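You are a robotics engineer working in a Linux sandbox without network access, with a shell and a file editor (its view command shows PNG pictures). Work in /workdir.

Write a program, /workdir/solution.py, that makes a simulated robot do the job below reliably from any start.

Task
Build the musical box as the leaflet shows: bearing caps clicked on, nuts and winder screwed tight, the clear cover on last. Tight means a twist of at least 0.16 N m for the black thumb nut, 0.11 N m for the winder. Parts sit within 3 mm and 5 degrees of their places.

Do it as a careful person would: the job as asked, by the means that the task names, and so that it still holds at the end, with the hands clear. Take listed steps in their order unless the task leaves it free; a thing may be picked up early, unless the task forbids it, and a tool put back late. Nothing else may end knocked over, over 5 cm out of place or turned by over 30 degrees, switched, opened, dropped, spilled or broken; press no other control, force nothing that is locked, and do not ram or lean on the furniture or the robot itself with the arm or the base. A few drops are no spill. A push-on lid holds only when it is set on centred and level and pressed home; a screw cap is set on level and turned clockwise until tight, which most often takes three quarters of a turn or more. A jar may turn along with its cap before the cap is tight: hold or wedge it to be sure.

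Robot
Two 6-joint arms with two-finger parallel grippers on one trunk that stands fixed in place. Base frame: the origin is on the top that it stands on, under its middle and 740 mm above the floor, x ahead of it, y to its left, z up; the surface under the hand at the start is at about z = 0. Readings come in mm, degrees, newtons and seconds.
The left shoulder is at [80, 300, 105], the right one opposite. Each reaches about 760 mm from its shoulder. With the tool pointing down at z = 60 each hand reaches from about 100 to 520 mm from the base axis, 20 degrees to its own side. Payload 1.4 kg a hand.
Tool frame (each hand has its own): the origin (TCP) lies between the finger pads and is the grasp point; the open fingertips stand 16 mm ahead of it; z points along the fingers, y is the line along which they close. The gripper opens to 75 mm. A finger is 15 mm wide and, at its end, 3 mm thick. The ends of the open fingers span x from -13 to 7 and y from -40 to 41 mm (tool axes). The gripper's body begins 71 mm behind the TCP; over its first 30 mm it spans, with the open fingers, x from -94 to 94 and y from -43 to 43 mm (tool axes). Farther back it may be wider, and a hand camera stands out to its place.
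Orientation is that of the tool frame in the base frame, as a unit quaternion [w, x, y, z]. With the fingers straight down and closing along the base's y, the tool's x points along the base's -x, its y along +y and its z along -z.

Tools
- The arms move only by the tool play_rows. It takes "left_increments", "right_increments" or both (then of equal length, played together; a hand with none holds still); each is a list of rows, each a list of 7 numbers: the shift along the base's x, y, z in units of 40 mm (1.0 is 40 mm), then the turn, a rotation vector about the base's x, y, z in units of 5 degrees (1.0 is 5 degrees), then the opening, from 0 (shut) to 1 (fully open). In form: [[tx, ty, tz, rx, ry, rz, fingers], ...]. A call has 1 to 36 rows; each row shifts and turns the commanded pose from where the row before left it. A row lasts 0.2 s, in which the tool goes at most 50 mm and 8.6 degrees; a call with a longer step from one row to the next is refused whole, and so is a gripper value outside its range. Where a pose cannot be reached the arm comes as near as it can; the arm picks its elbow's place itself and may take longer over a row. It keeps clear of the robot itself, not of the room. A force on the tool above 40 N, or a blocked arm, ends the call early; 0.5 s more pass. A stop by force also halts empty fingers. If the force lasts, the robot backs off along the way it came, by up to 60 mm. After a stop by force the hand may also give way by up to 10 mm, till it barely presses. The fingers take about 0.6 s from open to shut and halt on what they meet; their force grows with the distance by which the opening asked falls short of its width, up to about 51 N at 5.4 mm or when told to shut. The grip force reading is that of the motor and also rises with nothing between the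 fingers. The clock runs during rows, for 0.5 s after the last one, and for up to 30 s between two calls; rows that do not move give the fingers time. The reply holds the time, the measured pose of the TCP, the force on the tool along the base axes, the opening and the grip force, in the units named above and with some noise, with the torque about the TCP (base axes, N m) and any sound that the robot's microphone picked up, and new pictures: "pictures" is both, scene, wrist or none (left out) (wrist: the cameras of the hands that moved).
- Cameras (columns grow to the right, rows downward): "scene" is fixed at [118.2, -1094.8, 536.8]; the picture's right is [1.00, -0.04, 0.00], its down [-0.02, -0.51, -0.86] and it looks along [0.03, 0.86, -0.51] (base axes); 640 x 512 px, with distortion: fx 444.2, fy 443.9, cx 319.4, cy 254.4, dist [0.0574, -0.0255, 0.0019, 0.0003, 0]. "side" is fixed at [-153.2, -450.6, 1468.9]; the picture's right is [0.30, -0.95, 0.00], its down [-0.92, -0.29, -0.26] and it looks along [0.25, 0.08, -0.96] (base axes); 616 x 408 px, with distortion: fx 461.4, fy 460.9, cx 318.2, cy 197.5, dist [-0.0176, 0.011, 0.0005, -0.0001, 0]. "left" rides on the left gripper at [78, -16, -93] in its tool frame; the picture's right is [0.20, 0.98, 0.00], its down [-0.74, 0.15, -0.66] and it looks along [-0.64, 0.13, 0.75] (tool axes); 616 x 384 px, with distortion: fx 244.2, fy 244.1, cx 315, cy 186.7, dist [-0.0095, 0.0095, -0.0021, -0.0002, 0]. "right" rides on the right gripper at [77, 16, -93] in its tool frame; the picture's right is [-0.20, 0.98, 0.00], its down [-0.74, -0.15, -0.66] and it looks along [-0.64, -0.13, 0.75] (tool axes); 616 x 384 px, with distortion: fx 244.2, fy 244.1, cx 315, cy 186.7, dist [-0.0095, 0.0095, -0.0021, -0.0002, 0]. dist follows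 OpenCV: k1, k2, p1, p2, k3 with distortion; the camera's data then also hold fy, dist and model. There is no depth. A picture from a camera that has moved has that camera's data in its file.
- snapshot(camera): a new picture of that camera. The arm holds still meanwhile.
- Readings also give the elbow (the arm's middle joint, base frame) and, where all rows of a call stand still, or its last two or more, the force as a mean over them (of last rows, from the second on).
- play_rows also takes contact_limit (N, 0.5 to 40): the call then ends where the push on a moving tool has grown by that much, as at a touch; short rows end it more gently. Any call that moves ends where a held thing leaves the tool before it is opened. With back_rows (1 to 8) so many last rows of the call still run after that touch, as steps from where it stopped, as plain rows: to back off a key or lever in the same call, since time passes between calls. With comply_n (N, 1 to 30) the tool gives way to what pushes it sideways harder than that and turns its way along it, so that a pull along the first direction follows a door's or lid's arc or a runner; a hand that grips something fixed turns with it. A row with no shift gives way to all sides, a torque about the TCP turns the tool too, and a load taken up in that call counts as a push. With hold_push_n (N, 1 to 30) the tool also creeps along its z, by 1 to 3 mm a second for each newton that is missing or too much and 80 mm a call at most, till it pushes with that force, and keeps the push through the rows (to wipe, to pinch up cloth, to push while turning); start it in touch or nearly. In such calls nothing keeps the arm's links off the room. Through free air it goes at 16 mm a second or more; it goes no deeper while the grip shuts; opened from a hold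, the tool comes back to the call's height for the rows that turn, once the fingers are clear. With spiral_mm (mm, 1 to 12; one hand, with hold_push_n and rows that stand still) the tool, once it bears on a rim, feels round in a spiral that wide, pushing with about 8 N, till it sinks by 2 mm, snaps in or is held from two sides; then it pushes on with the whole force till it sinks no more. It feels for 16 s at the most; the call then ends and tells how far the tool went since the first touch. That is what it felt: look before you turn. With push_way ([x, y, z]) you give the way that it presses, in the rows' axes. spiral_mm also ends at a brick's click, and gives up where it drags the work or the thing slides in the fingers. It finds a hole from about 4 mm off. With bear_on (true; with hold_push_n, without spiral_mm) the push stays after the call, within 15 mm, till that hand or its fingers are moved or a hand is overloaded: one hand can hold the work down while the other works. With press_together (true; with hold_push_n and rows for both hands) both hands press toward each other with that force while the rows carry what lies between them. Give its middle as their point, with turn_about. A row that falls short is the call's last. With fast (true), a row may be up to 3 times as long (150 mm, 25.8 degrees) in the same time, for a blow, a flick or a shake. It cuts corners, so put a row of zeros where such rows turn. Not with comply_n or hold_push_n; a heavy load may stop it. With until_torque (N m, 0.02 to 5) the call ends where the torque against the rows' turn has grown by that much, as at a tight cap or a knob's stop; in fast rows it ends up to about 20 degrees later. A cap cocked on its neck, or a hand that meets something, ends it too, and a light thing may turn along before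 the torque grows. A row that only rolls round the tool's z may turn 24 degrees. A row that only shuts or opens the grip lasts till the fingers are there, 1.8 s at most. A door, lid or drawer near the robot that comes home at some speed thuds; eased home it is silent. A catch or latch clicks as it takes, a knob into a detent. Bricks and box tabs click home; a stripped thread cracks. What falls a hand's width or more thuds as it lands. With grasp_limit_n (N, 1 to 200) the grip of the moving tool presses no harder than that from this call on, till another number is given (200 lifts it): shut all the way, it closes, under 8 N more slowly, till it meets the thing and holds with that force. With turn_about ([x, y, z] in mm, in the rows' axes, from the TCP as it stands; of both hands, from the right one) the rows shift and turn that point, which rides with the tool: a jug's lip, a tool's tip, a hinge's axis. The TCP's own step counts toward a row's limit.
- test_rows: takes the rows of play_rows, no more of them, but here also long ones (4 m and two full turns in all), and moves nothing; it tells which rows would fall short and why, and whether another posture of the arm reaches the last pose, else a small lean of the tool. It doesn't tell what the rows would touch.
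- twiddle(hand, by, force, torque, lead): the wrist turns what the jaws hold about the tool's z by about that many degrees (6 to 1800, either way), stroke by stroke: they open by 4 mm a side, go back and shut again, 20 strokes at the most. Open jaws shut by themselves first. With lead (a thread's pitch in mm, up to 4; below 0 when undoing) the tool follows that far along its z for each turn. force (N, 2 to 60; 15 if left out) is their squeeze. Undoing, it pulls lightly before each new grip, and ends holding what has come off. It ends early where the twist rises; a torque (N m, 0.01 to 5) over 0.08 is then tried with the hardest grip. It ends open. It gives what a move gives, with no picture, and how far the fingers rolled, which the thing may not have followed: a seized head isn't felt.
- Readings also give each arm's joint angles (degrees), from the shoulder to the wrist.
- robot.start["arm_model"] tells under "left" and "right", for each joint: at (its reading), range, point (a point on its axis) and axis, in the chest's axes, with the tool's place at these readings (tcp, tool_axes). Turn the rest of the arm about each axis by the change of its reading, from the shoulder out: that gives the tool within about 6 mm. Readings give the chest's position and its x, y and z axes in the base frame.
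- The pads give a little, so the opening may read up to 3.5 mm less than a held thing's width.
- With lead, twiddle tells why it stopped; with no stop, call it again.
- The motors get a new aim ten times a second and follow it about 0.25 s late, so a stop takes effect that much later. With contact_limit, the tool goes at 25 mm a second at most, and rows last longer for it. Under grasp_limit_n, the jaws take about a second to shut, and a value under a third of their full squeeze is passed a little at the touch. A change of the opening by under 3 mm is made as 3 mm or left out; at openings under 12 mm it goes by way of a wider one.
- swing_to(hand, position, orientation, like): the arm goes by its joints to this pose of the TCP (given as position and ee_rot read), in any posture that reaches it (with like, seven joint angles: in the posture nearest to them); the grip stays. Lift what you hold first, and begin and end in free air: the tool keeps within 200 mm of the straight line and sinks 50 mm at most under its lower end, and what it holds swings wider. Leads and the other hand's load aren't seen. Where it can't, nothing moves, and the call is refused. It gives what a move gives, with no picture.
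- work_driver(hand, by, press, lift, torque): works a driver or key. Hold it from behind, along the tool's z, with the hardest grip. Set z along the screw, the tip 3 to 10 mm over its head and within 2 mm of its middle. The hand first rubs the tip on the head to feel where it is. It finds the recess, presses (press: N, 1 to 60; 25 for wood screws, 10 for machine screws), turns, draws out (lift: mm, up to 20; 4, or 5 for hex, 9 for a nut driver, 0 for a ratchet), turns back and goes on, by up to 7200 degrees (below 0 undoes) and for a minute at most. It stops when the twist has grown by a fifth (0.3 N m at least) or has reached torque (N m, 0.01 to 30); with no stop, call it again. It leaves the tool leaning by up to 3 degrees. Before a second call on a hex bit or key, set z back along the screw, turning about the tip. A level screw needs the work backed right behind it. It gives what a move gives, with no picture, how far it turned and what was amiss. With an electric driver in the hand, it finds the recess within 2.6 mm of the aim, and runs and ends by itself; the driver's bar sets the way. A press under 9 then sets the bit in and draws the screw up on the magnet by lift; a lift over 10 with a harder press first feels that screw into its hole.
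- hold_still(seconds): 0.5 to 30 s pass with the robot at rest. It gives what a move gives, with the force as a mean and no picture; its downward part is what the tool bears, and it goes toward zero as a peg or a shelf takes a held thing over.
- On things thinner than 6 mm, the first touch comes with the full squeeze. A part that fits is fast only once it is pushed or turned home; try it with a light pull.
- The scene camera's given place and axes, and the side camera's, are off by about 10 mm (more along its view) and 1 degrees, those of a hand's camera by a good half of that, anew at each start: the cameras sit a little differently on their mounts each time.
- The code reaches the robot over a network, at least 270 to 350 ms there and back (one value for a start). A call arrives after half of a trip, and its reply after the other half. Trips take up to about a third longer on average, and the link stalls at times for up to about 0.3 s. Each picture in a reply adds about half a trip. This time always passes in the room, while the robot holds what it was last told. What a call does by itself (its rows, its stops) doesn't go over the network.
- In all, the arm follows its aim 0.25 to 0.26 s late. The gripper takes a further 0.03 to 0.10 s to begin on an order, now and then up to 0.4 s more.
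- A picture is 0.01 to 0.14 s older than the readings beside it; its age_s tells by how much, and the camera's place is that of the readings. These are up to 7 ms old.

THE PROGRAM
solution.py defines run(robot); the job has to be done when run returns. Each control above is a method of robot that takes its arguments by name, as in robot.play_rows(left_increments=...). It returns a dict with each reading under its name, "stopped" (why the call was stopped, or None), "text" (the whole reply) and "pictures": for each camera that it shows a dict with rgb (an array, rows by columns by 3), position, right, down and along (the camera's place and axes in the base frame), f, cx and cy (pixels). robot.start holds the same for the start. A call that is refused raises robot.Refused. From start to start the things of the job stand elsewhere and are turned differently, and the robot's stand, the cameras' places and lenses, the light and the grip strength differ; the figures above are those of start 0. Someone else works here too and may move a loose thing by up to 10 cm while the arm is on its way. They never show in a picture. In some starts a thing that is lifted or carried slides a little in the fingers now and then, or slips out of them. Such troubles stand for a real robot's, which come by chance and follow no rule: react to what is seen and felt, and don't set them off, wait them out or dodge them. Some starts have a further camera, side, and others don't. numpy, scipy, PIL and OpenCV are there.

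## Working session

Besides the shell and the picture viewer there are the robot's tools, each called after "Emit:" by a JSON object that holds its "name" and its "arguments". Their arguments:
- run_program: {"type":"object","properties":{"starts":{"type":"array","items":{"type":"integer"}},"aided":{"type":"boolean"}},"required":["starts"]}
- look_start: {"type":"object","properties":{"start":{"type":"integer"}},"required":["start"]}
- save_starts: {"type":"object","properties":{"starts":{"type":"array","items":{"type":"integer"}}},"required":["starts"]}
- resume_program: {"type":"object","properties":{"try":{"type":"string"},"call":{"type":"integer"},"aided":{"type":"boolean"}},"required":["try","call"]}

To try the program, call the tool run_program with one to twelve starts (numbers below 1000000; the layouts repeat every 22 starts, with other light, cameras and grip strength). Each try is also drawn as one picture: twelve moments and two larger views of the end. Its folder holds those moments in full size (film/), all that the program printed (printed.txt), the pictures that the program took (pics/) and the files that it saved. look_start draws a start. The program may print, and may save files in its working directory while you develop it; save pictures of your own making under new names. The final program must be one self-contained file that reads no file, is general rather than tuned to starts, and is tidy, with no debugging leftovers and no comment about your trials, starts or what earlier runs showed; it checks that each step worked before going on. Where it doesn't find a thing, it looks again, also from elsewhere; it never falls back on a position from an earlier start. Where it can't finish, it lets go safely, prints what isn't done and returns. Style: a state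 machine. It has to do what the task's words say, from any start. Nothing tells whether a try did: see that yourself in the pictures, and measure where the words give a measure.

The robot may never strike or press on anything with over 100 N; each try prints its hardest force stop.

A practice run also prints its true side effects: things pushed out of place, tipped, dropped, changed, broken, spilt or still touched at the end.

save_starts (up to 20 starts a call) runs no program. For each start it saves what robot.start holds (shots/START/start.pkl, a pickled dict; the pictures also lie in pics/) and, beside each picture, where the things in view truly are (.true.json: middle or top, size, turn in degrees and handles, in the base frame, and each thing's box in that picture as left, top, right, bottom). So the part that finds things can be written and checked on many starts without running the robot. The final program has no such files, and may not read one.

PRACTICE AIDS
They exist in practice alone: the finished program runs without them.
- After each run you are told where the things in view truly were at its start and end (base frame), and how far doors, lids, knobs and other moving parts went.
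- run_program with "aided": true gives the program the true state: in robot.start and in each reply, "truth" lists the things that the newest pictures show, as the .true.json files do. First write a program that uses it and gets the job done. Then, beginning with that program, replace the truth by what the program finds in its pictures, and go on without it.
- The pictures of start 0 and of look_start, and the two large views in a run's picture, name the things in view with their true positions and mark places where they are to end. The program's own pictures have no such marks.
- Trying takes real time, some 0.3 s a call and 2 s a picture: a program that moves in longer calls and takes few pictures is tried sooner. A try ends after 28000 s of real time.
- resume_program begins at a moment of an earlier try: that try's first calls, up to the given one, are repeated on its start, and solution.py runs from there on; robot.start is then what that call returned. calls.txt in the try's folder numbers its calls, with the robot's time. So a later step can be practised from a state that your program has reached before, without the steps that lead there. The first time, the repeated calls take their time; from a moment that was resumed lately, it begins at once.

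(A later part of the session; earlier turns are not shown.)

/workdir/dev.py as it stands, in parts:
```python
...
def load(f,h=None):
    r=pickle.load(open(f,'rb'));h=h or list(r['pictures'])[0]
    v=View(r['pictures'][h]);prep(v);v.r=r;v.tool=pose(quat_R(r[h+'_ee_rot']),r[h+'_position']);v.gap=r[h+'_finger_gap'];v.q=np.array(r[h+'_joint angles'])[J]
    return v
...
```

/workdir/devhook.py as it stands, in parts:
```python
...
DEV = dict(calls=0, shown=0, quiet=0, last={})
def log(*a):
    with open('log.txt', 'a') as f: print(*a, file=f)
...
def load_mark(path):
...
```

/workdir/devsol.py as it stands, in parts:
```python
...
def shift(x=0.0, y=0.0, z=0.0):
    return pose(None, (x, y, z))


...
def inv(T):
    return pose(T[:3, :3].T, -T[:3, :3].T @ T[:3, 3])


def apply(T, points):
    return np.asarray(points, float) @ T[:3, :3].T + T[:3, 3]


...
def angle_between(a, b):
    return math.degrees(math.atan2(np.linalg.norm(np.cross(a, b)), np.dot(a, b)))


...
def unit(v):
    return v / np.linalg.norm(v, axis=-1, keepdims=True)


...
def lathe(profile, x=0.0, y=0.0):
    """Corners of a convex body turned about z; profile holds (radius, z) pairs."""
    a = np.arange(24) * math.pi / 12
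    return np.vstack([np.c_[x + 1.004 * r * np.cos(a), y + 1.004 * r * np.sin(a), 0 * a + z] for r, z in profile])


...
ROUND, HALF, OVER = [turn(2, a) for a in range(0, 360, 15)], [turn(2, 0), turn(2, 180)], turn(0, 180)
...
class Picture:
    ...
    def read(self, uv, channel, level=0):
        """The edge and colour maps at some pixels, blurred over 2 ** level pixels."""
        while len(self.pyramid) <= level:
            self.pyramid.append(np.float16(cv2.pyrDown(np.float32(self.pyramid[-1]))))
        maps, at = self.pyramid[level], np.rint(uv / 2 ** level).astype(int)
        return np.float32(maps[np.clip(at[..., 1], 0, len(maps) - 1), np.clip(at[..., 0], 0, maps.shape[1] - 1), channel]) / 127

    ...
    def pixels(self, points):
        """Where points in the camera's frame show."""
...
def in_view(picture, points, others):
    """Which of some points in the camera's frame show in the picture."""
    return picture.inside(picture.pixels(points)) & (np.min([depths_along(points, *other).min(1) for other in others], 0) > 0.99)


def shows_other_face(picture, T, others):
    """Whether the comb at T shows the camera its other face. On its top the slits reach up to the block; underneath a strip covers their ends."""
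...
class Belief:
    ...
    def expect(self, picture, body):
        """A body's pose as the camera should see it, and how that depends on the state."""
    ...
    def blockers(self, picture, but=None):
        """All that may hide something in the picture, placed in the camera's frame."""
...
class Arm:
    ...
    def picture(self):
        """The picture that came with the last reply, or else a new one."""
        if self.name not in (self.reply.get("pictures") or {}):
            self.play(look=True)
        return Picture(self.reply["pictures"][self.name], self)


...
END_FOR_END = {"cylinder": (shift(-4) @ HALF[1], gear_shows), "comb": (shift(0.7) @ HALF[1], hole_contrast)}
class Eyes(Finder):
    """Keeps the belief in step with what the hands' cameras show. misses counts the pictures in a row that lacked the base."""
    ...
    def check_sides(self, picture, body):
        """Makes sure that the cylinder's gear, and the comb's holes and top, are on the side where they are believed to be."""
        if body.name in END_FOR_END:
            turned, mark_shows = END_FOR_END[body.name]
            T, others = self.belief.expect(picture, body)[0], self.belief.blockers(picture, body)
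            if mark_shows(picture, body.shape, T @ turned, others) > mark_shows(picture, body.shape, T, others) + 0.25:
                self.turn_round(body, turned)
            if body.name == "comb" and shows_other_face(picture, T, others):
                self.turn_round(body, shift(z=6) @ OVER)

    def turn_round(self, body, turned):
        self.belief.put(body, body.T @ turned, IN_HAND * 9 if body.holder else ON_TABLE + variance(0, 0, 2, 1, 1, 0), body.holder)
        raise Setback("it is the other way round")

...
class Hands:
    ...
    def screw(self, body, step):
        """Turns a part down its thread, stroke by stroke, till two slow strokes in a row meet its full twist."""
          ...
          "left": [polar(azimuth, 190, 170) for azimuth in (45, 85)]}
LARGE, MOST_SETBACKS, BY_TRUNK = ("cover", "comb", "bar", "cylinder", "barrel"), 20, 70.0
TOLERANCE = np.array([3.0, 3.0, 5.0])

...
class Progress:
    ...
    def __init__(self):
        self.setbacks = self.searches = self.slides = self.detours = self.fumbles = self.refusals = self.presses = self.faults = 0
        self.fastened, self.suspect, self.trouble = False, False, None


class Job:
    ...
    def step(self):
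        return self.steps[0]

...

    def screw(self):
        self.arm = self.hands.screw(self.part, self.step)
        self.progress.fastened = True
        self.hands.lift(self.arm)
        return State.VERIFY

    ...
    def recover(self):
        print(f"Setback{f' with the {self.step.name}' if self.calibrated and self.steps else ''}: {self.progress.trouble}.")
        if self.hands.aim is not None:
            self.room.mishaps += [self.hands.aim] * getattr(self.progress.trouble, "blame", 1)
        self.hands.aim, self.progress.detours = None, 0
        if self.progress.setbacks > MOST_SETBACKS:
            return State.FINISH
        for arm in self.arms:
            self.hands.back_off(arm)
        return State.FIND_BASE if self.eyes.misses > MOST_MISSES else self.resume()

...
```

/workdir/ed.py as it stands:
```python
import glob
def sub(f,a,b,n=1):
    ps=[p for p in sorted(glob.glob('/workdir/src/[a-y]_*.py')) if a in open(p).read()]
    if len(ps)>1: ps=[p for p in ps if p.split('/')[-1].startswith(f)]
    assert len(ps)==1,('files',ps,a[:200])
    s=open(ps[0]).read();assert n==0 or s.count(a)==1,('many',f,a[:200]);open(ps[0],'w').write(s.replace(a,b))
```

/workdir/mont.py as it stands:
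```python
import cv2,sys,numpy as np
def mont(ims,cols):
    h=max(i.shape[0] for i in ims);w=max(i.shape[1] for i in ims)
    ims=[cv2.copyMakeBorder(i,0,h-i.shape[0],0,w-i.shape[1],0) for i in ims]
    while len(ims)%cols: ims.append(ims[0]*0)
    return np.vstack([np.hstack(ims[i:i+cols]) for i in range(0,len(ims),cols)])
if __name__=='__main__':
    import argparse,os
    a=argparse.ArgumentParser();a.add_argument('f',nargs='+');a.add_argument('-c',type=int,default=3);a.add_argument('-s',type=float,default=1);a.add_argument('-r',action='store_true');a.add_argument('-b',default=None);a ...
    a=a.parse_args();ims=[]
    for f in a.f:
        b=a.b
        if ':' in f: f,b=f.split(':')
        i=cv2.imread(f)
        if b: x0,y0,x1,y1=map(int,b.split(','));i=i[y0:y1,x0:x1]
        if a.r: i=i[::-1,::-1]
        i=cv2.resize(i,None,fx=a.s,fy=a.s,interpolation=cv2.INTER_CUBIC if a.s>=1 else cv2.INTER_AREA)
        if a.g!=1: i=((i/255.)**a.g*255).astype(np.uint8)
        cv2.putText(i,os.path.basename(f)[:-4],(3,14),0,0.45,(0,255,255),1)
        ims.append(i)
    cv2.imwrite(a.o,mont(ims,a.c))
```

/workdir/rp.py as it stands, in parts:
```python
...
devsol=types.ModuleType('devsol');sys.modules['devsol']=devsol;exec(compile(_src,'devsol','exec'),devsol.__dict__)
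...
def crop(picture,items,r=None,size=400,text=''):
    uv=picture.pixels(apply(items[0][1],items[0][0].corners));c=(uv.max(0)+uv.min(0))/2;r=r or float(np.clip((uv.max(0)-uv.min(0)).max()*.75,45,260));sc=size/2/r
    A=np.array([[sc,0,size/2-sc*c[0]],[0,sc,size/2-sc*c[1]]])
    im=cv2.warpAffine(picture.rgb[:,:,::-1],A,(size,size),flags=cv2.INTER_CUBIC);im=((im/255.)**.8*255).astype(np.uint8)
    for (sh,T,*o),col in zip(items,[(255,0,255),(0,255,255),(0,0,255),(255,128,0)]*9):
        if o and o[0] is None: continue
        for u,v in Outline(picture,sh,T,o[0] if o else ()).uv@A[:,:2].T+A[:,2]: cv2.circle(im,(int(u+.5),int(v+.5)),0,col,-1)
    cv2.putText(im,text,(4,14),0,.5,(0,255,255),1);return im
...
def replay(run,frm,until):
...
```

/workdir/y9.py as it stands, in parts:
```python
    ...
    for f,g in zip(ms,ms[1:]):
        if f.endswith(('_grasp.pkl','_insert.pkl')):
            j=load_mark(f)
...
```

View /workdir/v/a.png

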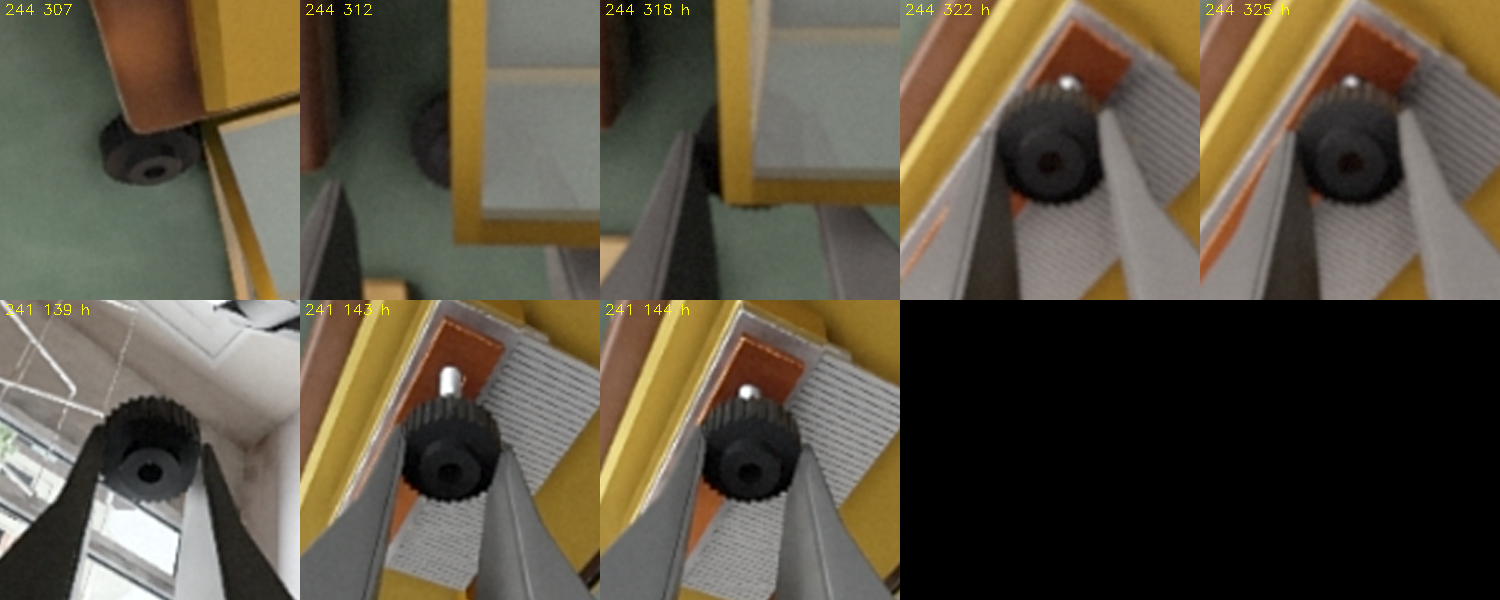

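```bash
cd /workdir && grep -n "def hole_contrast" -A22 src/*.py | cut -d- -f3- | cut -c1-200; grep -n "def shows_other_face" -A22 src/*.py | cut -d- -f3- | cut -c1-200; grep -n "^class Fit" -A75 src/d_vision.py | cut -d- -f2- | cut -c1-200; sed -n 1,60p src/b_shape.py | grep -n "holes" ; ls -d runs/04[678]_* | tr '\n' ' '
```

```text
src/d_vision.py:290:def hole_contrast(picture, shape, T, others):
    """How much the faintest of a shape's holes stands out from the face round it, among those in view."""
    image, contrasts = np.log(cv2.GaussianBlur(np.float32(picture.rgb), (0, 0), 1) + 8), []

    def colours(points):
        points = apply(T, points)
        at = np.rint(picture.pixels(points)[in_view(picture, points, others)]).astype(int)
        return image[at[:, 1], at[:, 0]] if len(at) > 0.7 * len(points) else None

    for x, y, z, radius in shape.holes:
        hole, face = (colours(lathe([(share * radius, z) for share in shares], x, y)) for shares in ((0.3, 0.6, 0.9, 1.1), (2, 2.3)))
        if hole is not None and face is not None:
            contrasts.append(np.percentile(np.abs(hole - np.median(face, 0)).max(1), 85))
    return min(contrasts, default=0.0)


def likeness(picture, shape, T, others, only=COLOURS):
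    """How far the shape at T covers its own colours (or only some), how far these end at its outline,
    and how much table shows round it."""
    own = picture.silhouette(shape, T)
    near, far = (cv2.dilate(own, np.ones((size, size), np.uint8)) for size in (3, 11))
    inner, ring = (at[::1 + len(at) // 600] for at in (np.argwhere(own), np.argwhere(far > near)))
    if len(inner) < 10:
src/d_vision.py:275:def shows_other_face(picture, T, others):
    """Whether the comb at T shows the camera its other face. On its top the slits reach up to the block; underneath a strip covers their ends."""
    grey, top, roughness = np.log(np.float32(picture.rgb).mean(2) + 8), inv(T)[2, 3] > 3, []
    for x in (-8, -0.3, 9):
        rows = apply(T, voxels((x - 1, -46, 6 * top), (x + 1.1, 46, 7), (1, 0.6, 9)).reshape(-1, 3))
        uv, shown = np.float32(picture.pixels(rows)).reshape(3, -1, 2), in_view(picture, rows, others).reshape(3, -1).all(0)
        line = cv2.remap(grey, uv[..., 0], uv[..., 1], cv2.INTER_LINEAR).mean(0)
        roughness.append(np.where(shown[2:] & shown[:-2], np.abs(line[2:] - line[:-2]), np.nan))
    roughness = np.array(roughness)[:, ~np.isnan(roughness).any(0)]
    if roughness.shape[1] < 50:
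        return False
    block, strip, teeth = np.percentile(roughness, 70, axis=1)
    return teeth > 2 * block + 0.01 and (strip - block < 0.25 * (teeth - block) if top else strip - block > 0.6 * (teeth - block))


def hole_contrast(picture, shape, T, others):
    """How much the faintest of a shape's holes stands out from the face round it, among those in view."""
    image, contrasts = np.log(cv2.GaussianBlur(np.float32(picture.rgb), (0, 0), 1) + 8), []

    def colours(points):
        points = apply(T, points)
        at = np.rint(picture.pixels(points)[in_view(picture, points, others)]).astype(int)
        return image[at[:, 1], at[:, 0]] if len(at) > 0.7 * len(points) else None
206:class Fit:
    """A shape's pose settled on a picture's edges, beginning at T @ twist(begin).

    spread is the covariance about T that was known before."""

    def __init__(self, picture, shape, T, spread, others, begin=np.zeros(6)):
        stiffness = np.linalg.inv(spread + 1e-4 * np.eye(6))
        self.picture, self.shape, self.others = picture, shape, others
        self.move, self.support, self.share, self.surprise = np.array(begin, float), 0.0, 0.0, 0.0
        self.information, self.pull = np.zeros((6, 6)), np.zeros(6)
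        for reach, blur in ((4, 1.8), (3, 1.1), (2, 0.7)):
            self.T = T @ twist(self.move)
            seen = Outline(picture, shape, self.T, others)
            if len(seen.index) < 8:
                return
            A = np.c_[seen.jacobian(), seen.outer]
            places, strengths = picture.edges_near(seen.uv, seen.normals, reach)
            step = np.zeros(7)
            for _ in range(4):
                vote = strengths * np.exp(-0.5 * ((places - (A @ step)[:, None]) / blur) ** 2)
                votes = vote.sum(1)
                found = votes / (votes + 0.15)
                weighted = A.T * (seen.weights * found / (0.5 + blur * blur))
                H, g = weighted @ A, weighted @ ((vote * places).sum(1) / (votes + 1e-9))
                H[6, 6] += 1 / 0.25 ** 2
                prior = np.zeros((7, 7))
                prior[:6, :6] = stiffness
                step = np.linalg.solve(H + prior, g - np.r_[stiffness @ self.move, 0])
            self.information = H[:6, :6] - np.outer(H[:6, 6], H[6, :6]) / H[6, 6]
            self.pull = g[:6] - H[:6, 6] * g[6] / H[6, 6] + self.information @ self.move
            self.move = self.move + step[:6]
        self.T, self.share = T @ twist(self.move), seen.share
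        self.support = float(seen.weights @ found / seen.weights.sum())
        self.surprise = math.sqrt(self.move @ stiffness @ self.move)

    def merit(self, on_table=False):
        """How well the fit explains the picture, 0 to 1."""
        if self.share < 0.15 or self.support < 0.15:
            return 0.0
        inside, ends, table = likeness(self.picture, self.shape, self.T, self.others)
        doubt = math.exp(-max(0.0, self.surprise - 3) / 3) * (min(1.0, table / 0.12) if on_table else 1)
        return self.support * inside * ends * min(1.0, 0.5 + self.share) * doubt

    def softened(self, error):
        """The fit's information and pull, allowing for an error (a covariance) that its edges don't tell of."""
        soften = np.linalg.inv(np.eye(6) + self.information @ error)
        return soften @ self.information, soften @ self.pull


def settle(shape, spread, error, *views):
    """The twist within spread that suits several views best, each of which may be off by error; and each view's own fit there."""
    move, stiffness = search(shape, spread, *views), np.linalg.inv(spread)
    for share in (0.3, 0.1, 0):
        fits = [Fit(picture, shape, T @ twist(move), share * spread + error, others) for picture, T, others in views]
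        information, pull = (sum(terms) for terms in zip(*(fit.softened(error) for fit in fits)))
        move = move + np.linalg.solve(information + stiffness, pull - stiffness @ move)
    return move, fits


def depths_along(rays, shape, T, glass=False):
    """How deep in the picture some rays from the camera meet each solid of a shape that is at T in its frame."""
    return shape.depths(inv(T)[:3, 3], rays @ T[:3, :3], 0, glass)


def in_view(picture, points, others):
    """Which of some points in the camera's frame show in the picture."""
    return picture.inside(picture.pixels(points)) & (np.min([depths_along(points, *other).min(1) for other in others], 0) > 0.99)


def shows_other_face(picture, T, others):
    """Whether the comb at T shows the camera its other face. On its top the slits reach up to the block; underneath a strip covers their ends."""
    grey, top, roughness = np.log(np.float32(picture.rgb).mean(2) + 8), inv(T)[2, 3] > 3, []
    for x in (-8, -0.3, 9):
        rows = apply(T, voxels((x - 1, -46, 6 * top), (x + 1.1, 46, 7), (1, 0.6, 9)).reshape(-1, 3))
        uv, shown = np.float32(picture.pixels(rows)).reshape(3, -1, 2), in_view(picture, rows, others).reshape(3, -1).all(0)
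        line = cv2.remap(grey, uv[..., 0], uv[..., 1], cv2.INTER_LINEAR).mean(0)
31:    holes are (x, y, z, radius) of round openings in faces that look up; glass is one more solid, which doesn't show."""
33:    def __init__(self, solids, holes=(), step=1.5, glass=None):
35:        self.colours, self.holes = [colour for colour, _ in solids], holes
47:        for k, (x, y, z, radius) in enumerate(holes):
59:        self.colours = np.array(self.colours + [""] * len(holes))
runs/046_start122 runs/046_start123 runs/046_start124 runs/046_start125 runs/046_start126 runs/046_start127 runs/046_start128 runs/046_start129 runs/047_start122 runs/048_start123 runs/048_start220 runs/048_start221 runs/048_start222 runs/048_start223 runs/048_start224 runs/048_start229 runs/048_start240 
```

```bash
cd /workdir && cat src/f_arm.py | sed -n 1,160p
```

```text
# ---------------------------------------------------------------- the arms

ROW_MM, ROW_DEGREES, MOST_ROWS = 45.0, 8.0, 36


class Setback(Exception):
    """Something did not go as planned. blame is how much that speaks against trying it in the same way again."""

    blame = 1


class Slip(Setback):
    """A part has left the fingers."""

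    blame = 0


class Shortfall(Setback):
    """An arm does not get as far as it should."""

    blame = 3


def rows_needed(a, b, mm=ROW_MM):
    distance, angle = apart(a, b)
    return max(distance / mm, angle / ROW_DEGREES)


def rows_along(way, opening):
    return [np.r_[(b[:3, 3] - a[:3, 3]) / 40, spin_of(b[:3, :3] @ a[:3, :3].T) / 5, opening / FULL_GAP].round(6).tolist()
            for a, b in zip(way, way[1:])]


def between(a, b, share):
    return pose(spin(share * spin_of(b[:3, :3] @ a[:3, :3].T)) @ a[:3, :3], a[:3, 3] + share * (b[:3, 3] - a[:3, 3]))


class Arm:
    """One arm. Poses given to it are true ones; the belief turns them into readings.

    load is the body that it holds, grasp the grip with which it took that; clicks counts those heard during its moves;
    came_by is the last corner of its latest way; table_colours are those that its camera has shown."""

    table_colours = ()

    def __init__(self, name, robot, belief):
        self.name, self.robot, self.belief = name, robot, belief
        self.side = 1 if name == "right" else -1
        self.slot, self.foot = belief.allot(belief.ARM_SPREAD), mirrored(shift(*COLUMN[:2]), self.side)
        self.load, self.grasp, self.opening, self.clicks, self.believed_at = None, None, FULL_GAP, 0, np.zeros(6)
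        self.note(robot.start)
        camera = robot.start["pictures"][name]
        u, _, vt = np.linalg.svd(np.array([camera["right"], camera["down"], camera["along"]], float).T)
        self.mount, self.came_by = inv(self.reading) @ pose(u @ vt, camera["position"]), self.joints

    def note(self, reply):
        w, x, y, z = reply[self.name + "_ee_rot"]
        self.reading = pose(Rotation.from_quat([x, y, z, w]).as_matrix(), reply[self.name + "_position"])
        self.joints = joints_for(self.reading, self.side)
        if np.isnan(self.joints).any():
            self.joints = np.array(reply[self.name + "_joint angles"])[[0, 1, 3, 4, 5, 6]]
        self.gap, self.reply = reply[self.name + "_finger_gap"], reply
        self.belief.travel(self, self.joints)

    @property
    def tool(self):
        return self.belief.tool(self, self.joints)

    def at(self, posture):
        return np.abs(self.joints - posture).max() < 5

    def holds(self, width):
        return max(1.5, width - 5.5) < self.gap < width + 4.5

    def reading_at(self, q):
        return links(q, self.side)[-1]

    def reading_for(self, T):
        q = self.belief.reading_for(self, T)
        if leeway(q) < 0.5:
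            raise Shortfall("the arm does not reach there")
        return self.reading_at(q)

    def play(self, readings=(), rest=1, look=False, origin=None, then=None, **options):
        """Goes through the readings, a row each, stays for some rows, and then may set another opening.

        The rows count from the origin, or else from where the tool is. Returns why it was stopped, if it was."""
        way = [self.reading if origin is None else origin, *readings]
        rows = rows_along(way + way[-1:] * rest, self.opening) + ([] if then is None else rows_along(way[-1:] * 2, then))
        while rows:
            count = math.ceil(len(rows) / math.ceil(len(rows) / MOST_ROWS))
            if look and count == len(rows):
                options["pictures"] = "wrist"
            try:
                self.note(self.robot.play_rows(**{self.name + "_increments": rows[:count]}, **options))
            except self.robot.Refused as refusal:
                raise Setback(f"a move was refused: {refusal}") from refusal
            rows = rows[count:]
            self.clicks += bool(re.search("heard:.*(snap|click)", self.reply["text"]))
            if self.load is not None and ("left the tool" in (self.reply["stopped"] or "") or self.gap < 1.5):
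                self.belief.lose(self.load)
                self.load = None
                raise Slip("it slipped out of the fingers")
            if self.reply["stopped"]:
                return self.reply["stopped"]
            if "out of reach" in self.reply["text"] and (rows or max(apart(self.reading, way[-1])) > 2.5):
                raise Shortfall("the arm fell short")
        self.opening = self.opening if then is None else then
        return None

    def readings_through(self, postures):
        """A reading for each row of a way that goes from posture to posture by the joints."""
        corners = [self.joints, *postures]
        fine = np.vstack([np.linspace(a, b, 20, endpoint=False) for a, b in zip(corners, corners[1:])] + corners[-1:])
        poses = [self.reading_at(q) for q in fine]
        gone = np.cumsum([0] + [rows_needed(a, b) for a, b in zip(poses, poses[1:])])
        marks = np.linspace(0, gone[-1], math.ceil(gone[-1] + 1e-6) + 1)[1:]
        return [self.reading_at([np.interp(mark, gone, joint) for joint in fine.T]) for mark in marks]

    def follow(self, postures, **options):
        self.came_by = [self.joints, *postures][-2]
        if self.play(self.readings_through(postures), **options):
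            raise Shortfall("the arm was stopped on its way")

    def rehearse(self, readings):
        """What the robot says of a way, which it tries in thought."""
        way = [self.reading, *readings[::-math.ceil(len(readings) / MOST_ROWS)][::-1]]
        try:
            return self.robot.test_rows(**{self.name + "_increments": rows_along(way, self.opening)})["text"]
        except self.robot.Refused:
            return ""

    def probe(self, T, step, **options):
        """Goes straight towards T, so many mm a row. Returns why it was stopped, if it was."""
        end = self.reading_for(T)
        count = math.ceil(rows_needed(self.reading, end, step) + 1e-6)
        return self.play([between(self.reading, end, (i + 1) / count) for i in range(count)], **options)

    def glide(self, T, step=15.0, **options):
        if self.probe(T, step, **options):
            raise Setback("the arm was stopped on its way")

    def jiggle(self, across, along):
        """Pushes down and rubs to and fro along the base, drifting across it, so that what the fingers bear on slips off any ledge."""
        phases = np.linspace(0, 2 * math.pi, MOST_ROWS + 1)[1:]
        offsets = [self.belief.base.T[:3, :2] @ (across * math.sin(phase), along * math.sin(3 * phase)) for phase in phases]
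        self.play([shift(*offset) @ self.reading for offset in offsets], rest=0, hold_push_n=5, push_way=[0, 0, -1])

    def grip(self, opening, **options):
        self.opening = float(np.clip(opening, 0, FULL_GAP))
        self.play(**options)

    def picture(self):
        """The picture that came with the last reply, or else a new one."""
        if self.name not in (self.reply.get("pictures") or {}):
            self.play(look=True)
        return Picture(self.reply["pictures"][self.name], self)
```

```bash
cd /workdir && cat > y11.py <<'EOF'
exec(open('rp.py').read())
import io,contextlib
D=[]
def ce(self,picture,body):
    if body.name=='nut':
        T,o=self.belief.expect(picture,body)[0],self.belief.blockers(picture,body)
        D.append((RUN,devsol.DEV['calls'],body.holder is not None,picture,T,o))
Eyes.check_sides=ce
for RUN in sys.argv[2:]:
    ms=sorted(glob.glob(f'runs/{RUN}/marks/*.pkl'),key=os.path.getmtime);k=0
    for f,g in zip(ms,ms[1:]):
        if f.endswith(('_grasp.pkl','_insert.pkl','_hand_over.pkl')):
            j=load_mark(f)
            if j.step.name in('barrel','winder'): break
            if j.step.name!='nut': continue
            a,b=int(os.path.basename(f)[:4]),int(os.path.basename(g)[:4]);k+=1
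            if k>10: break
            try:
                with contextlib.redirect_stdout(io.StringIO()): replay(RUN,a,b)
            except Exception as e: print(RUN,a,repr(e)[:40])
out=[]
for run,n,h,p,T,o in D:
    q=types.SimpleNamespace(**{k:v for k,v in p.__dict__.items() if k not in('arm',) and not (isinstance(v,np.ndarray) and v.size>1e4 and k!='rgb') and not isinstance(v,dict)})
    zs=np.arange(-9,26,.5)
    grey=np.log(cv2.GaussianBlur(np.float32(p.rgb).mean(2),(0,0),.7)+8)
    prof=[]
    for z in zs:
        vals=[]
        for rs in ((.5,1.2,1.9),(3.6,4.6)):
            P=apply(T,lathe([(r,z) for r in rs]));uv=np.float32(p.pixels(P))[None]
            v=cv2.remap(grey,uv[...,0],uv[...,1],cv2.INTER_LINEAR)[0];s=in_view(p,P,o)
            vals.append((v,s))
        prof.append(vals)
    out.append((run,n,h,T,prof,crop(p,[(NUT,T,None)],r=36,size=150,text=f'{run[-3:]} {n}{"h" if h else ""}')))
pickle.dump(out,open(sys.argv[1],'wb'));print(len(out))
EOF
(OMP_NUM_THREADS=1 timeout 280 python y11.py /tmp/n1.pkl 049_start244 049_start241 049_start246 048_start123 048_start220 048_start221 048_start222 048_start223 &
OMP_NUM_THREADS=1 timeout 280 python y11.py /tmp/n2.pkl 048_start224 048_start229 048_start240 046_start122 046_start124 046_start125 046_start126 046_start127 046_start128 046_start129; wait)
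```

```text
91
131
```

```bash
cd /workdir && cat > y12.py <<'EOF'
exec(open('rp.py').read())
D=pickle.load(open('/tmp/n1.pkl','rb'))+pickle.load(open('/tmp/n2.pkl','rb'))
zs=np.arange(-9,26,.5);IM=[];last=None
for run,n,h,T,prof,im in D:
    top=inv(T)[2,3]>8.5
    c=np.array([np.median(b[0][b[1]])-np.mean(a[0]) if a[1].all() and b[1].mean()>.7 else np.nan for a,b in prof])
    zz=(zs-12.8) if top else (4.2-zs)   # height over the disc's near face
    def best(lo,hi):
        m=(zz>=lo)&(zz<=hi);return np.nanmax(np.r_[c[m],-9])
    ang=angle_between(T[:3,2],-T[:3,3])
    m=(zz>-3)&(zz<9)&~np.isnan(c)
    zb=zz[m][np.argmax(c[m])] if m.any() else np.nan
    if run!=last: print('\n'+run,end=': ');last=run
    print(f'{n}{"h" if h else ""}{"" if top else "U"} a{ang:.0f} z{zb:.1f} {best(-1.5,1.2):.2f}/{best(3.2,7):.2f}',end=' | ')
    if run[:3]=='049' or len(IM)<60 and h: IM.append(im)
while len(IM)%12: IM.append(IM[0]*0)
cv2.imwrite('v/a.png',np.vstack([np.hstack(IM[i:i+12]) for i in range(0,len(IM),12)]))
EOF
OMP_NUM_THREADS=1 python y12.py
```

```text
049_start244: 188 a37 z-0.3 1.00/0.20 | 189 a40 z-0.3 0.77/0.12 | 191 a45 z-0.3 0.67/0.01 | 195h a45 z-0.3 0.54/0.03 | 267U a136 z7.2 -9.00/-9.00 | 271hU a127 z4.2 -0.08/1.05 | 274hU a125 z7.2 -0.04/0.48 | 285h a39 z-1.3 0.39/0.06 | 312 a19 znan -9.00/-9.00 | 322h a25 z3.2 0.55/0.62 | 325h a26 z3.2 0.50/0.55 | 
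049_start241: 120U a147 z0.2 1.08/0.76 | 121U a145 z0.2 0.73/0.43 | 122U a140 z-0.3 0.63/0.22 | 125hU a139 z-0.3 0.55/0.12 | 128hU a139 z-0.8 0.54/0.17 | 139h a34 z3.2 0.87/1.30 | 143h a34 z2.7 0.57/0.68 | 144h a34 z3.2 0.56/0.78 | 
048_start123: 527 a20 z-0.3 1.26/0.98 | 528 a21 z0.2 1.21/0.88 | 530 a24 z0.2 0.95/0.56 | 533h a24 z0.2 0.78/0.48 | 536h a24 z-0.3 0.79/0.44 | 539h a25 z0.2 0.64/0.40 | 611 a11 z-0.8 0.98/0.85 | 612 a11 z-1.8 1.06/0.91 | 614 a12 z-0.8 1.10/0.96 | 618h a11 z8.7 -0.02/0.27 | 647 a29 z0.2 1.74/0.82 | 648 a31 z0.2 1.70/0.79 | 649 a35 z0.2 1.62/0.47 | 652h a34 z0.2 1.46/0.40 | 656h a35 z-0.8 0.78/-0.03 | 658h a35 z-0.8 0.83/-0.00 | 
048_start220: 396 a29 z-0.3 1.25/0.55 | 397 a32 z0.2 0.97/0.44 | 398 a36 z-0.3 0.99/0.16 | 402h a36 z0.2 0.81/0.15 | 404h a36 z-0.3 0.72/0.16 | 405h a36 z0.7 0.64/0.20 | 445 a29 z-0.3 1.13/0.45 | 446 a32 z-0.3 1.08/0.32 | 448 a36 z-1.3 0.81/0.08 | 451h a36 z-0.8 0.81/0.03 | 455h a36 z-0.3 0.62/0.02 | 456h a36 z-0.8 0.76/0.08 | 
048_start221: 446 a31 z-0.3 1.08/0.46 | 447 a34 z-0.3 0.95/0.29 | 448 a39 z-0.3 0.87/0.16 | 451h a38 z-0.8 0.82/0.12 | 465 a28 z-0.3 1.14/0.51 | 466 a31 z-0.8 0.92/0.26 | 467 a35 z-1.3 0.68/0.05 | 470h a35 z-0.8 0.76/0.07 | 473h a36 z-0.8 0.57/0.02 | 475h a36 z-0.8 0.56/0.06 | 529 a37 z0.2 1.57/0.36 | 530 a40 z0.2 1.61/0.22 | 532 a45 z0.2 1.54/0.06 | 536h a44 z0.2 1.41/0.05 | 539h a44 z0.2 0.77/0.07 | 540h a44 z0.2 0.76/0.02 | 
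048_start222: 398 a39 z0.2 1.30/0.22 | 399 a43 z0.2 1.15/0.15 | 400 a48 z0.2 0.69/0.05 | 403h a47 z0.2 0.50/-0.03 | 406h a47 z0.2 0.64/0.05 | 409h a47 z-0.3 0.57/0.00 | 451 a39 z0.2 1.30/0.29 | 452 a43 z0.2 0.94/0.16 | 453 a48 z0.2 0.72/-0.00 | 456h a47 z-0.3 0.65/-0.04 | 460h a47 z-0.3 0.62/0.15 | 461h a47 z0.2 0.65/0.00 | 
048_start223: 476 a27 z-0.3 0.85/0.47 | 477 a30 z0.2 0.73/0.31 | 478 a36 z-0.8 0.67/0.09 | 481h a34 z-0.8 0.55/0.08 | 518 a30 z-0.3 0.94/0.42 | 519 a32 z-0.3 0.93/0.32 | 521 a36 z-1.3 0.69/0.08 | 524h a36 z-0.3 0.52/-0.03 | 527h a37 z-0.8 0.56/0.00 | 528h a37 z-0.8 0.44/-0.02 | 575 a18 z1.2 1.15/0.99 | 576 a21 z-0.3 0.92/0.65 | 578 a23 z0.7 0.67/0.54 | 581h a23 z-1.3 0.44/0.27 | 584h a23 z0.2 0.63/0.42 | 586h a23 z0.2 0.50/0.36 | 
048_start224: 411 a19 z-0.3 1.16/0.82 | 412 a22 z0.2 0.99/0.77 | 413 a24 z0.2 0.93/0.64 | 417h a25 z0.7 0.75/0.50 | 419h a25 z-0.3 0.33/0.24 | 421h a25 z0.2 0.30/0.23 | 464 a20 z0.2 1.39/1.08 | 465 a23 z-0.3 1.32/0.90 | 466 a26 z0.2 1.29/0.71 | 470h a26 z0.2 0.89/0.55 | 472h a27 z-0.3 0.85/0.42 | 474h a27 z-0.3 0.84/0.40 | 
048_start229: 490 a28 z0.2 0.88/0.51 | 491 a31 z0.7 0.57/0.33 | 492 a34 z-0.3 0.39/0.11 | 496h a34 z0.2 0.45/0.14 | 501h a34 z-0.8 0.83/0.00 | 502h a35 z-0.8 0.88/-0.01 | 545 a20 z-0.3 1.41/1.06 | 546 a22 z-0.3 1.11/0.80 | 549 a25 z-0.8 0.93/0.52 | 552h a24 z-0.3 0.47/0.24 | 555h a24 z-0.3 1.45/0.85 | 557h a25 z0.2 1.50/0.86 | 
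048_start240: 331 a37 z0.2 1.42/0.34 | 332 a41 z0.2 1.20/0.19 | 333 a46 z0.7 0.91/0.05 | 336h a45 z0.2 0.95/-0.00 | 338h a45 z-0.3 0.59/0.04 | 339h a45 z8.7 0.60/0.05 | 383 a29 z-0.8 1.20/0.43 | 384 a32 z-0.8 1.02/0.26 | 386 a37 z-0.8 0.92/0.05 | 389h a36 z-0.8 0.77/0.04 | 392h a36 z-0.3 1.96/0.35 | 394h a36 z0.2 2.01/0.39 | 
046_start122: 535 a30 z-0.3 1.17/0.48 | 536 a32 z-0.8 1.16/0.31 | 538 a36 z-0.8 0.97/0.11 | 542h a36 z-0.8 0.91/0.09 | 574 a31 z0.2 1.70/0.60 | 575 a36 z0.2 1.45/0.43 | 577 a39 z0.2 1.33/0.14 | 580h a38 z0.2 0.97/0.18 | 584h a39 z-0.8 0.61/-0.04 | 586h a39 z-0.3 0.44/0.00 | 626 a20 z-0.3 1.56/1.19 | 627 a22 z0.2 1.29/0.96 | 628 a25 z-0.3 1.08/0.55 | 631h a25 z1.2 0.68/0.47 | 634h a25 z0.2 1.16/0.70 | 638h a25 z0.2 1.18/0.71 | 
046_start124: 534 a28 z0.2 1.34/0.71 | 535 a31 z0.2 0.98/0.43 | 537 a35 z0.7 0.50/0.21 | 541h a34 z-1.8 0.24/0.03 | 544h a34 z0.2 0.83/0.24 | 546h a34 z0.7 0.66/0.22 | 595 a28 z0.2 0.93/0.54 | 596 a31 z0.7 0.78/0.42 | 597 a35 z0.2 0.47/0.24 | 600h a33 z0.7 0.36/0.13 | 603h a33 z0.7 0.81/0.32 | 605h a34 z0.2 0.79/0.26 | 
046_start125: 518 a29 z-0.3 1.21/0.56 | 519 a32 z-0.3 0.91/0.37 | 520 a36 z-0.3 0.96/0.20 | 523h a36 z-0.3 0.80/0.05 | 561 a30 z-0.3 1.08/0.46 | 562 a33 z-0.3 0.88/0.27 | 566 a36 z-0.8 0.85/0.16 | 569h a37 z-0.8 0.70/0.06 | 574h a37 z-0.8 0.63/0.06 | 576h a37 z-0.8 0.60/0.01 | 617 a20 z0.2 1.41/1.07 | 618 a22 z0.2 1.14/0.82 | 620 a25 z-0.3 1.14/0.60 | 623h a25 z-0.8 0.86/0.43 | 625h a25 z0.2 0.95/0.54 | 626h a25 z0.2 0.85/0.53 | 
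046_start126: 401 a30 z-0.3 1.43/0.78 | 402 a32 z0.2 0.91/0.46 | 403 a36 z0.2 0.76/0.24 | 406h a36 z0.2 0.70/0.20 | 418 a30 z-0.8 1.11/0.41 | 419 a32 z-0.3 1.02/0.33 | 420 a36 z-0.8 0.93/0.06 | 423h a37 z-0.3 0.80/0.04 | 428h a37 z-0.8 0.60/0.01 | 432h a37 z-0.3 0.64/-0.01 | 477 a20 z0.2 1.53/1.21 | 478 a23 z0.7 1.37/1.09 | 479 a24 z0.2 1.03/0.66 | 482h a24 z0.2 0.80/0.55 | 485h a24 z0.2 1.05/0.73 | 489h a24 z0.2 0.92/0.61 | 
046_start127: 393 a20 z0.2 1.67/1.29 | 394 a21 z0.2 1.62/1.23 | 397h a23 z-0.3 0.84/0.62 | 399h a23 z0.7 0.75/0.57 | 401h a22 z1.2 0.58/0.47 | 445 a21 z-0.3 1.28/0.90 | 446 a23 z-1.3 1.21/0.55 | 447 a26 z-0.3 1.20/0.52 | 450h a26 z-0.8 0.99/0.35 | 453h a26 z-1.8 0.69/0.28 | 455h a27 z-1.3 0.72/0.31 | 
046_start128: 379 a20 z1.2 1.23/1.07 | 380 a24 z1.2 0.94/0.75 | 381 a26 z0.2 0.66/0.42 | 385h a27 z0.2 0.50/0.30 | 387h a26 z0.2 0.40/0.23 | 389h a26 z0.7 0.30/0.19 | 433 a19 z0.2 0.97/0.80 | 434 a21 z-0.3 0.96/0.66 | 435 a23 z0.2 1.01/0.70 | 438h a24 z0.7 0.82/0.52 | 441h a24 z0.2 0.65/0.36 | 443h a24 z0.2 0.65/0.41 | 
046_start129: 267 a28 z-0.3 1.49/0.82 | 268 a31 z0.2 0.99/0.47 | 269 a35 z0.7 0.63/0.28 | 272h a34 z0.7 0.56/0.20 | 276h a35 z0.2 0.62/0.16 | 277h a36 z0.2 0.73/0.19 | 317 a28 z-0.3 1.18/0.57 | 318 a31 z-0.3 1.21/0.42 | 319 a34 z-0.8 1.03/0.17 | 323h a35 z-0.8 0.79/0.06 | 327h a35 z-0.8 0.70/0.09 | 329h a36 z-0.8 0.71/0.04 | 
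```

View /workdir/v/a.png

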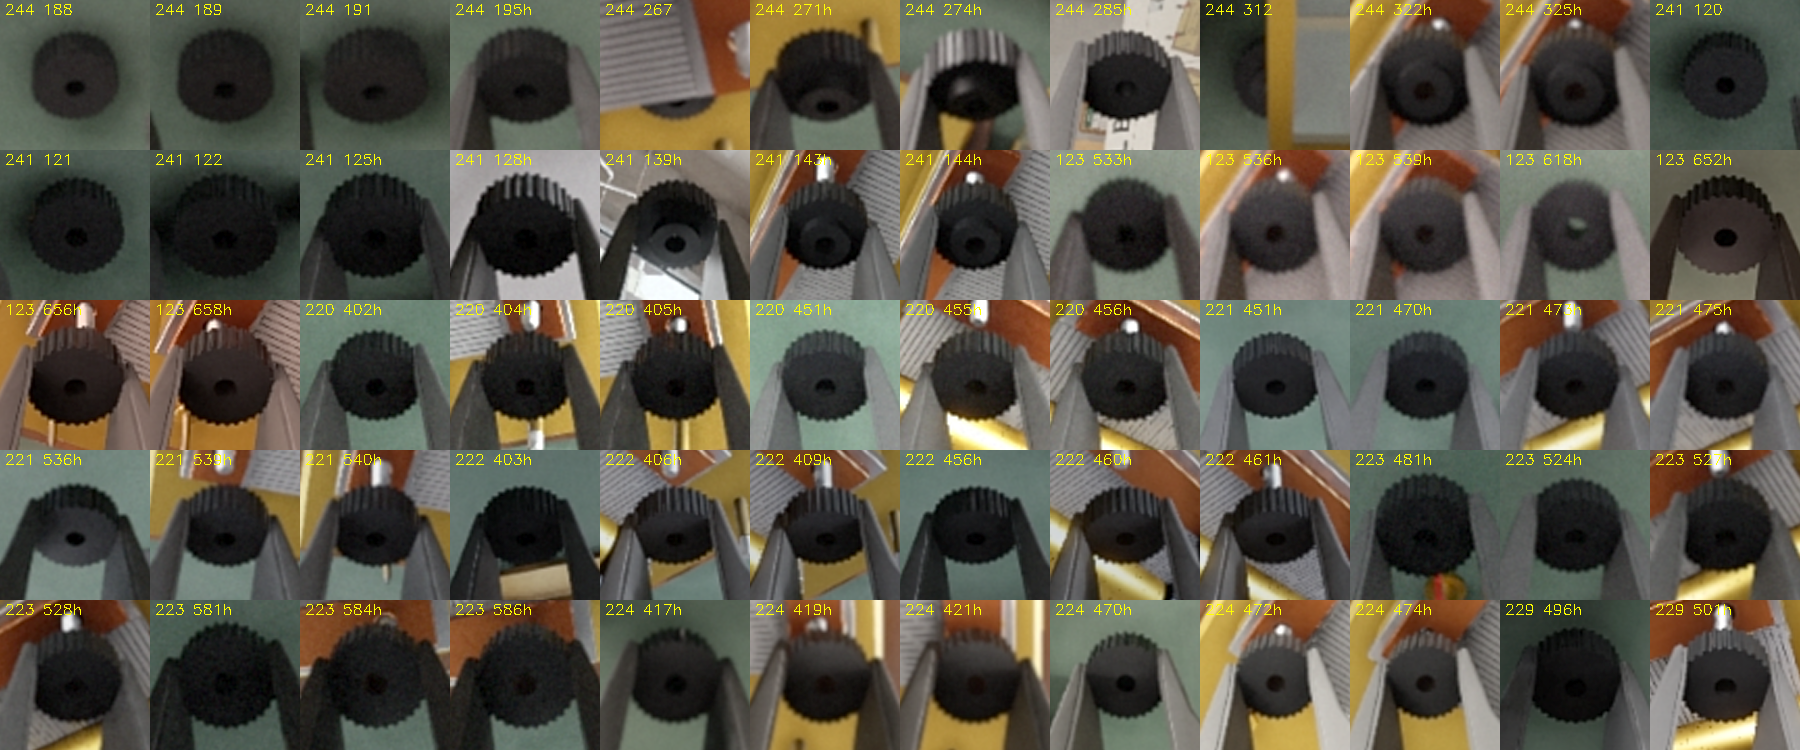

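```bash
cd /workdir && cat > e50.py <<'EOF'
from ed import sub
sub('d','''def hole_contrast(picture, shape, T, others):''','''def nut_shows_other_face(picture, T, others):
    """Whether the nut at T shows the camera its other face. The mouth of its hole lies in the plain face, and stands off the hub's."""
    grey, top = np.log(cv2.GaussianBlur(np.float32(picture.rgb).mean(2), (0, 0), 0.7) + 8), inv(T)[2, 3] > 8.5
    heights, darkness = np.arange(-2, 6.1, 0.5), []
    for z in 12.8 + heights if top else 4.2 - heights:
        mouth, rim = (apply(T, lathe([(radius, z) for radius in radii])) for radii in ((0.5, 1.2, 1.9), (3.6, 4.6)))
        if not in_view(picture, np.vstack([mouth, rim]), others).all():
            return False
        mouth, rim = (cv2.remap(grey, *np.float32(picture.pixels(points)).T[:, None], cv2.INTER_LINEAR) for points in (mouth, rim))
        darkness.append(np.median(rim) - mouth.mean())
    height, slanted = heights[np.argmax(darkness)], 0.5 < abs(T[:3, 2] @ unit(T[:3, 3])) < 0.94
    return slanted and max(darkness) > 0.3 and (height > 2.2 if top else height < 1.2)


def hole_contrast(picture, shape, T, others):''')
sub('d','def shows_other_face(picture','def comb_shows_other_face(picture')
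sub('i','''        """Makes sure that the cylinder's gear, and the comb's holes and top, are on the side where they are believed to be."""
        if body.name in END_FOR_END:
            turned, mark_shows = END_FOR_END[body.name]
            T, others = self.belief.expect(picture, body)[0], self.belief.blockers(picture, body)
            if mark_shows(picture, body.shape, T @ turned, others) > mark_shows(picture, body.shape, T, others) + 0.25:
                self.turn_round(body, turned)
            if body.name == "comb" and shows_other_face(picture, T, others):
                self.turn_round(body, shift(z=6) @ OVER)
''','''        """Makes sure that the cylinder's gear, the comb's holes and top, and a nut's hub are on the side where they are believed to be."""
        T, others = self.belief.expect(picture, body)[0], self.belief.blockers(picture, body)
        if body.name in END_FOR_END:
            turned, mark_shows = END_FOR_END[body.name]
            if mark_shows(picture, body.shape, T @ turned, others) > mark_shows(picture, body.shape, T, others) + 0.25:
                self.turn_round(body, turned)
        if body.name == "comb" and comb_shows_other_face(picture, T, others):
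            self.turn_round(body, shift(z=6) @ OVER)
        if body.name == "nut" and nut_shows_other_face(picture, T, others):
            self.turn_round(body, shift(z=17 if body.holder else 12.8) @ OVER)
''')
sub('k','''LARGE, MOST_SETBACKS, BY_TRUNK = ("cover", "comb", "bar", "cylinder", "barrel"), 20, 70.0
''','''LARGE, BY_TRUNK = ("cover", "comb", "bar", "cylinder", "barrel"), 70.0
''')
sub('k','''        self.setbacks = self.searches = self.slides = self.detours = self.fumbles = self.refusals = self.presses = self.faults = 0
        self.fastened, self.suspect, self.trouble = False, False, None
''','''        self.setbacks = self.searches = self.slides = self.detours = self.fumbles = self.refusals = 0
        self.presses = self.screwings = self.faults = 0
        self.fastened, self.suspect, self.trouble = False, False, None

    @property
    def hopeless(self):
        return self.setbacks > 24 or self.slides > 10 or self.screwings > 6
''')
sub('k','''        if self.progress.setbacks > MOST_SETBACKS:''','''        if self.progress.hopeless:''')
sub('k','''    def screw(self):
        self.arm''','''    def screw(self):
        self.progress.screwings += 1
        self.arm''')
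EOF
PYTHONPATH=/workdir python e50.py; grep -n "MOST_SETBACKS\|shows_other_face" -r src devhook.py mock.py | cut -c1-140; grep -n "^def way_down" -A28 src/g_plan.py; grep -n "^class Route" -A62 src/g_plan.py; grep -n "resume\|patch" devhook.py
```

```text
src/d_vision.py:275:def comb_shows_other_face(picture, T, others):
src/d_vision.py:290:def nut_shows_other_face(picture, T, others):
src/i_eyes.py:115:        if body.name == "comb" and comb_shows_other_face(picture, T, others):
src/i_eyes.py:117:        if body.name == "nut" and nut_shows_other_face(picture, T, others):
356:def way_down(room, body):
357-    """The leg that puts a held body on free table: the right way up if it can, else as it would lie, else as it hangs."""
358-    arm, kind = body.holder, KINDS[body.name]
359-    held = Grip(inv(body.T), arm.grasp.width)
360-    hanging = raised(pose(DOWN), -lowest(pose(DOWN), np.vstack([apply(body.T, body.shape.corners), FINGER_END]))[2]) @ body.T
361-    for lie in (*kind.lies, hanging):
362-        stations = relays(room, body, [(lie, [0])])
363-        if stations:
364-            put = Holds(room, room.obstacles(body), kind.twins, [held], [release for release, _ in stations], HOVER, [held.width + 11])
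365-            put.costs[1 - room.arms.index(arm)] = np.inf
366-            for _, m, _, s in put.cheapest(3):
367-                return Leg(arm, held, np.eye(4), False, *(T @ kind.twins[s] for T in stations[m]))
368-    raise Setback("there is no place to put it down")
369-
370-
371-class Route:
372-    """The cheapest chain of picks and puts that takes a part to its seat, by way of free spots on the table if need be.
373-
374-    A hand may fail to reach both ends, or to turn the part as far as it has to be turned. odd are further grips for the first pick."""
375-
376-    def __init__(self, room, body, step, odd=()):
377-        self.room, self.body, self.step, self.kind, self.odd = room, body, step, KINDS[body.name], odd
378-        self.obstacles, self.here = room.obstacles(body), len(step.seats)
379-        seats = [room.belief.base.T @ seat for seat in step.seats]
380-        self.stations = [(raised(seat, step.drop), seat) for seat in seats] + [(body.T, body.T)]
381-        self.legs = self.solve(2 * LEG_COST)
382-        if not self.legs:
383-            self.stations += relays(room, body, self.kind.rests)
384-            self.legs = self.solve(1e6)
371:class Route:
372-    """The cheapest chain of picks and puts that takes a part to its seat, by way of free spots on the table if need be.
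373-
374-    A hand may fail to reach both ends, or to turn the part as far as it has to be turned. odd are further grips for the first pick."""
375-
376-    def __init__(self, room, body, step, odd=()):
377-        self.room, self.body, self.step, self.kind, self.odd = room, body, step, KINDS[body.name], odd
378-        self.obstacles, self.here = room.obstacles(body), len(step.seats)
379-        seats = [room.belief.base.T @ seat for seat in step.seats]
380-        self.stations = [(raised(seat, step.drop), seat) for seat in seats] + [(body.T, body.T)]
381-        self.legs = self.solve(2 * LEG_COST)
382-        if not self.legs:
383-            self.stations += relays(room, body, self.kind.rests)
384-            self.legs = self.solve(1e6)
385-
386-    def solve(self, most):
387-        """Legs that cost no more than most, if there are any."""
388-        here, arms, twins, count, holder = self.here, self.room.arms, self.kind.twins, len(self.stations), self.body.holder
389-        usual, releases, rests = len(self.kind.grips), *zip(*self.stations)
390-        grips = [*self.kind.grips, *self.odd, *([Grip(inv(self.body.T), holder.grasp.width, 0, holder.grasp.fitting)] if holder else [])]
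391-        hovers = np.where(np.arange(count) < here, self.step.over - self.step.drop, HOVER)
392-        put = Holds(self.room, self.obstacles, twins, grips, releases, hovers, [(grip.width + 5, grip.width) for grip in grips])
393-        take = Holds(self.room, self.obstacles, twins, grips, rests, HOVER, [grip.opening for grip in grips])
394-        take.costs += np.array([grip.cost for grip in grips])[:, None] + LEG_COST
395-        take.costs[:, here + 1:, usual:] = take.costs[:, here, usual:, 1:] = np.inf
396-        put.costs += np.array([angle_between(a[2, :3], b[2, :3]) ** 2 / 40 for a, b in self.stations])[:, None, None]
397-        put.costs[:, :here, [not grip.fitting for grip in grips]] = put.costs[:, here] = np.inf
398-        for _ in range(600):
399-            takes, puts = take.costs.min(3), put.costs.min(3)
400-            to_go = np.where(np.arange(count) < here, 0, np.inf)
401-            for _ in range(4):
402-                holding = (puts + to_go[:, None]).min(1)
403-                to_go[here:] = (takes + holding[:, None]).min((0, 2))[here:]
404-            hold = (arms.index(holder), len(grips) - 1) if holder else None
405-            if (holding[hold] + LEG_COST if hold else to_go[here]) > most:
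406-                break
407-            m, sound, legs, used = here, True, [], []
408-            while m >= here and len(legs) < 5:
409-                a, g = hold or np.unravel_index(np.argmin(takes[:, m] + holding), holding.shape)
410-                end = int(np.argmin(puts[a, :, g] + to_go))
411-                sound &= (bool(hold) or take.confirm(a, m, g, self.room.margin)) & put.confirm(a, end, g, self.room.margin + (-1 if end < here else 3))
412-                legs.append(Leg(arms[a], grips[g], twins[np.argmin(take.costs[a, m, g])], end < here,
413-                                *(T @ twins[np.argmin(put.costs[a, end, g])] for T in self.stations[end])))
414-                used += [(put, a, end, g)] + ([] if hold else [(take, a, m, g)])
415-                m, hold = end, None
416-            if sound and all(holds.allowed(*index) for holds, *index in used):
417-                return legs
418-        return []
419-
420-
421-def meeting(room, giver, body, held):
422-    """The leg with which the other hand takes a part over from the giver, who has it in some odd grip; or None.
423-
424-    The part is passed at the leg's release."""
425-    taker, kind, random = room.other(giver), KINDS[body.name], np.random.default_rng(0)
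426-    tools = np.tile(np.eye(4), (6000, 1, 1))
427-    angles = random.uniform((-20, -100, -180), (130, 0, 180), (len(tools), 3)) * (taker.side, 1, 1)
428-    tools[:, :3, :3] = Rotation.from_euler("ZYZ", angles, degrees=True).as_matrix() @ DOWN
429-    tools[:, :3, 3] = random.uniform((180, -90, 130), (340, 90, 260), (len(tools), 3))
430-    free = np.minimum(room.freedom(taker, tools), room.freedom(taker, tools @ shift(z=-STAND_OFF)))
431-    tools, free, options, obstacles = tools[free > 12], free[free > 12], [], room.obstacles(body)
432-    giving = hand_at(held.tool, held.width) + hand_at(held.tool, held.width + 7)[:2]
433-    for grip, twin in itertools.product(kind.grips, kind.twins):
199:    if cfg.get('resume') and robot.start['t'] > 0:
200:        path = cfg['resume'][start]; job = load_mark('/workdir/runs/' + path); name = os.path.basename(path)[:-4]; DEV['calls'] = int(name[:4])
202:        exec(cfg.get('patch', ''), globals(), dict(job=job))
```

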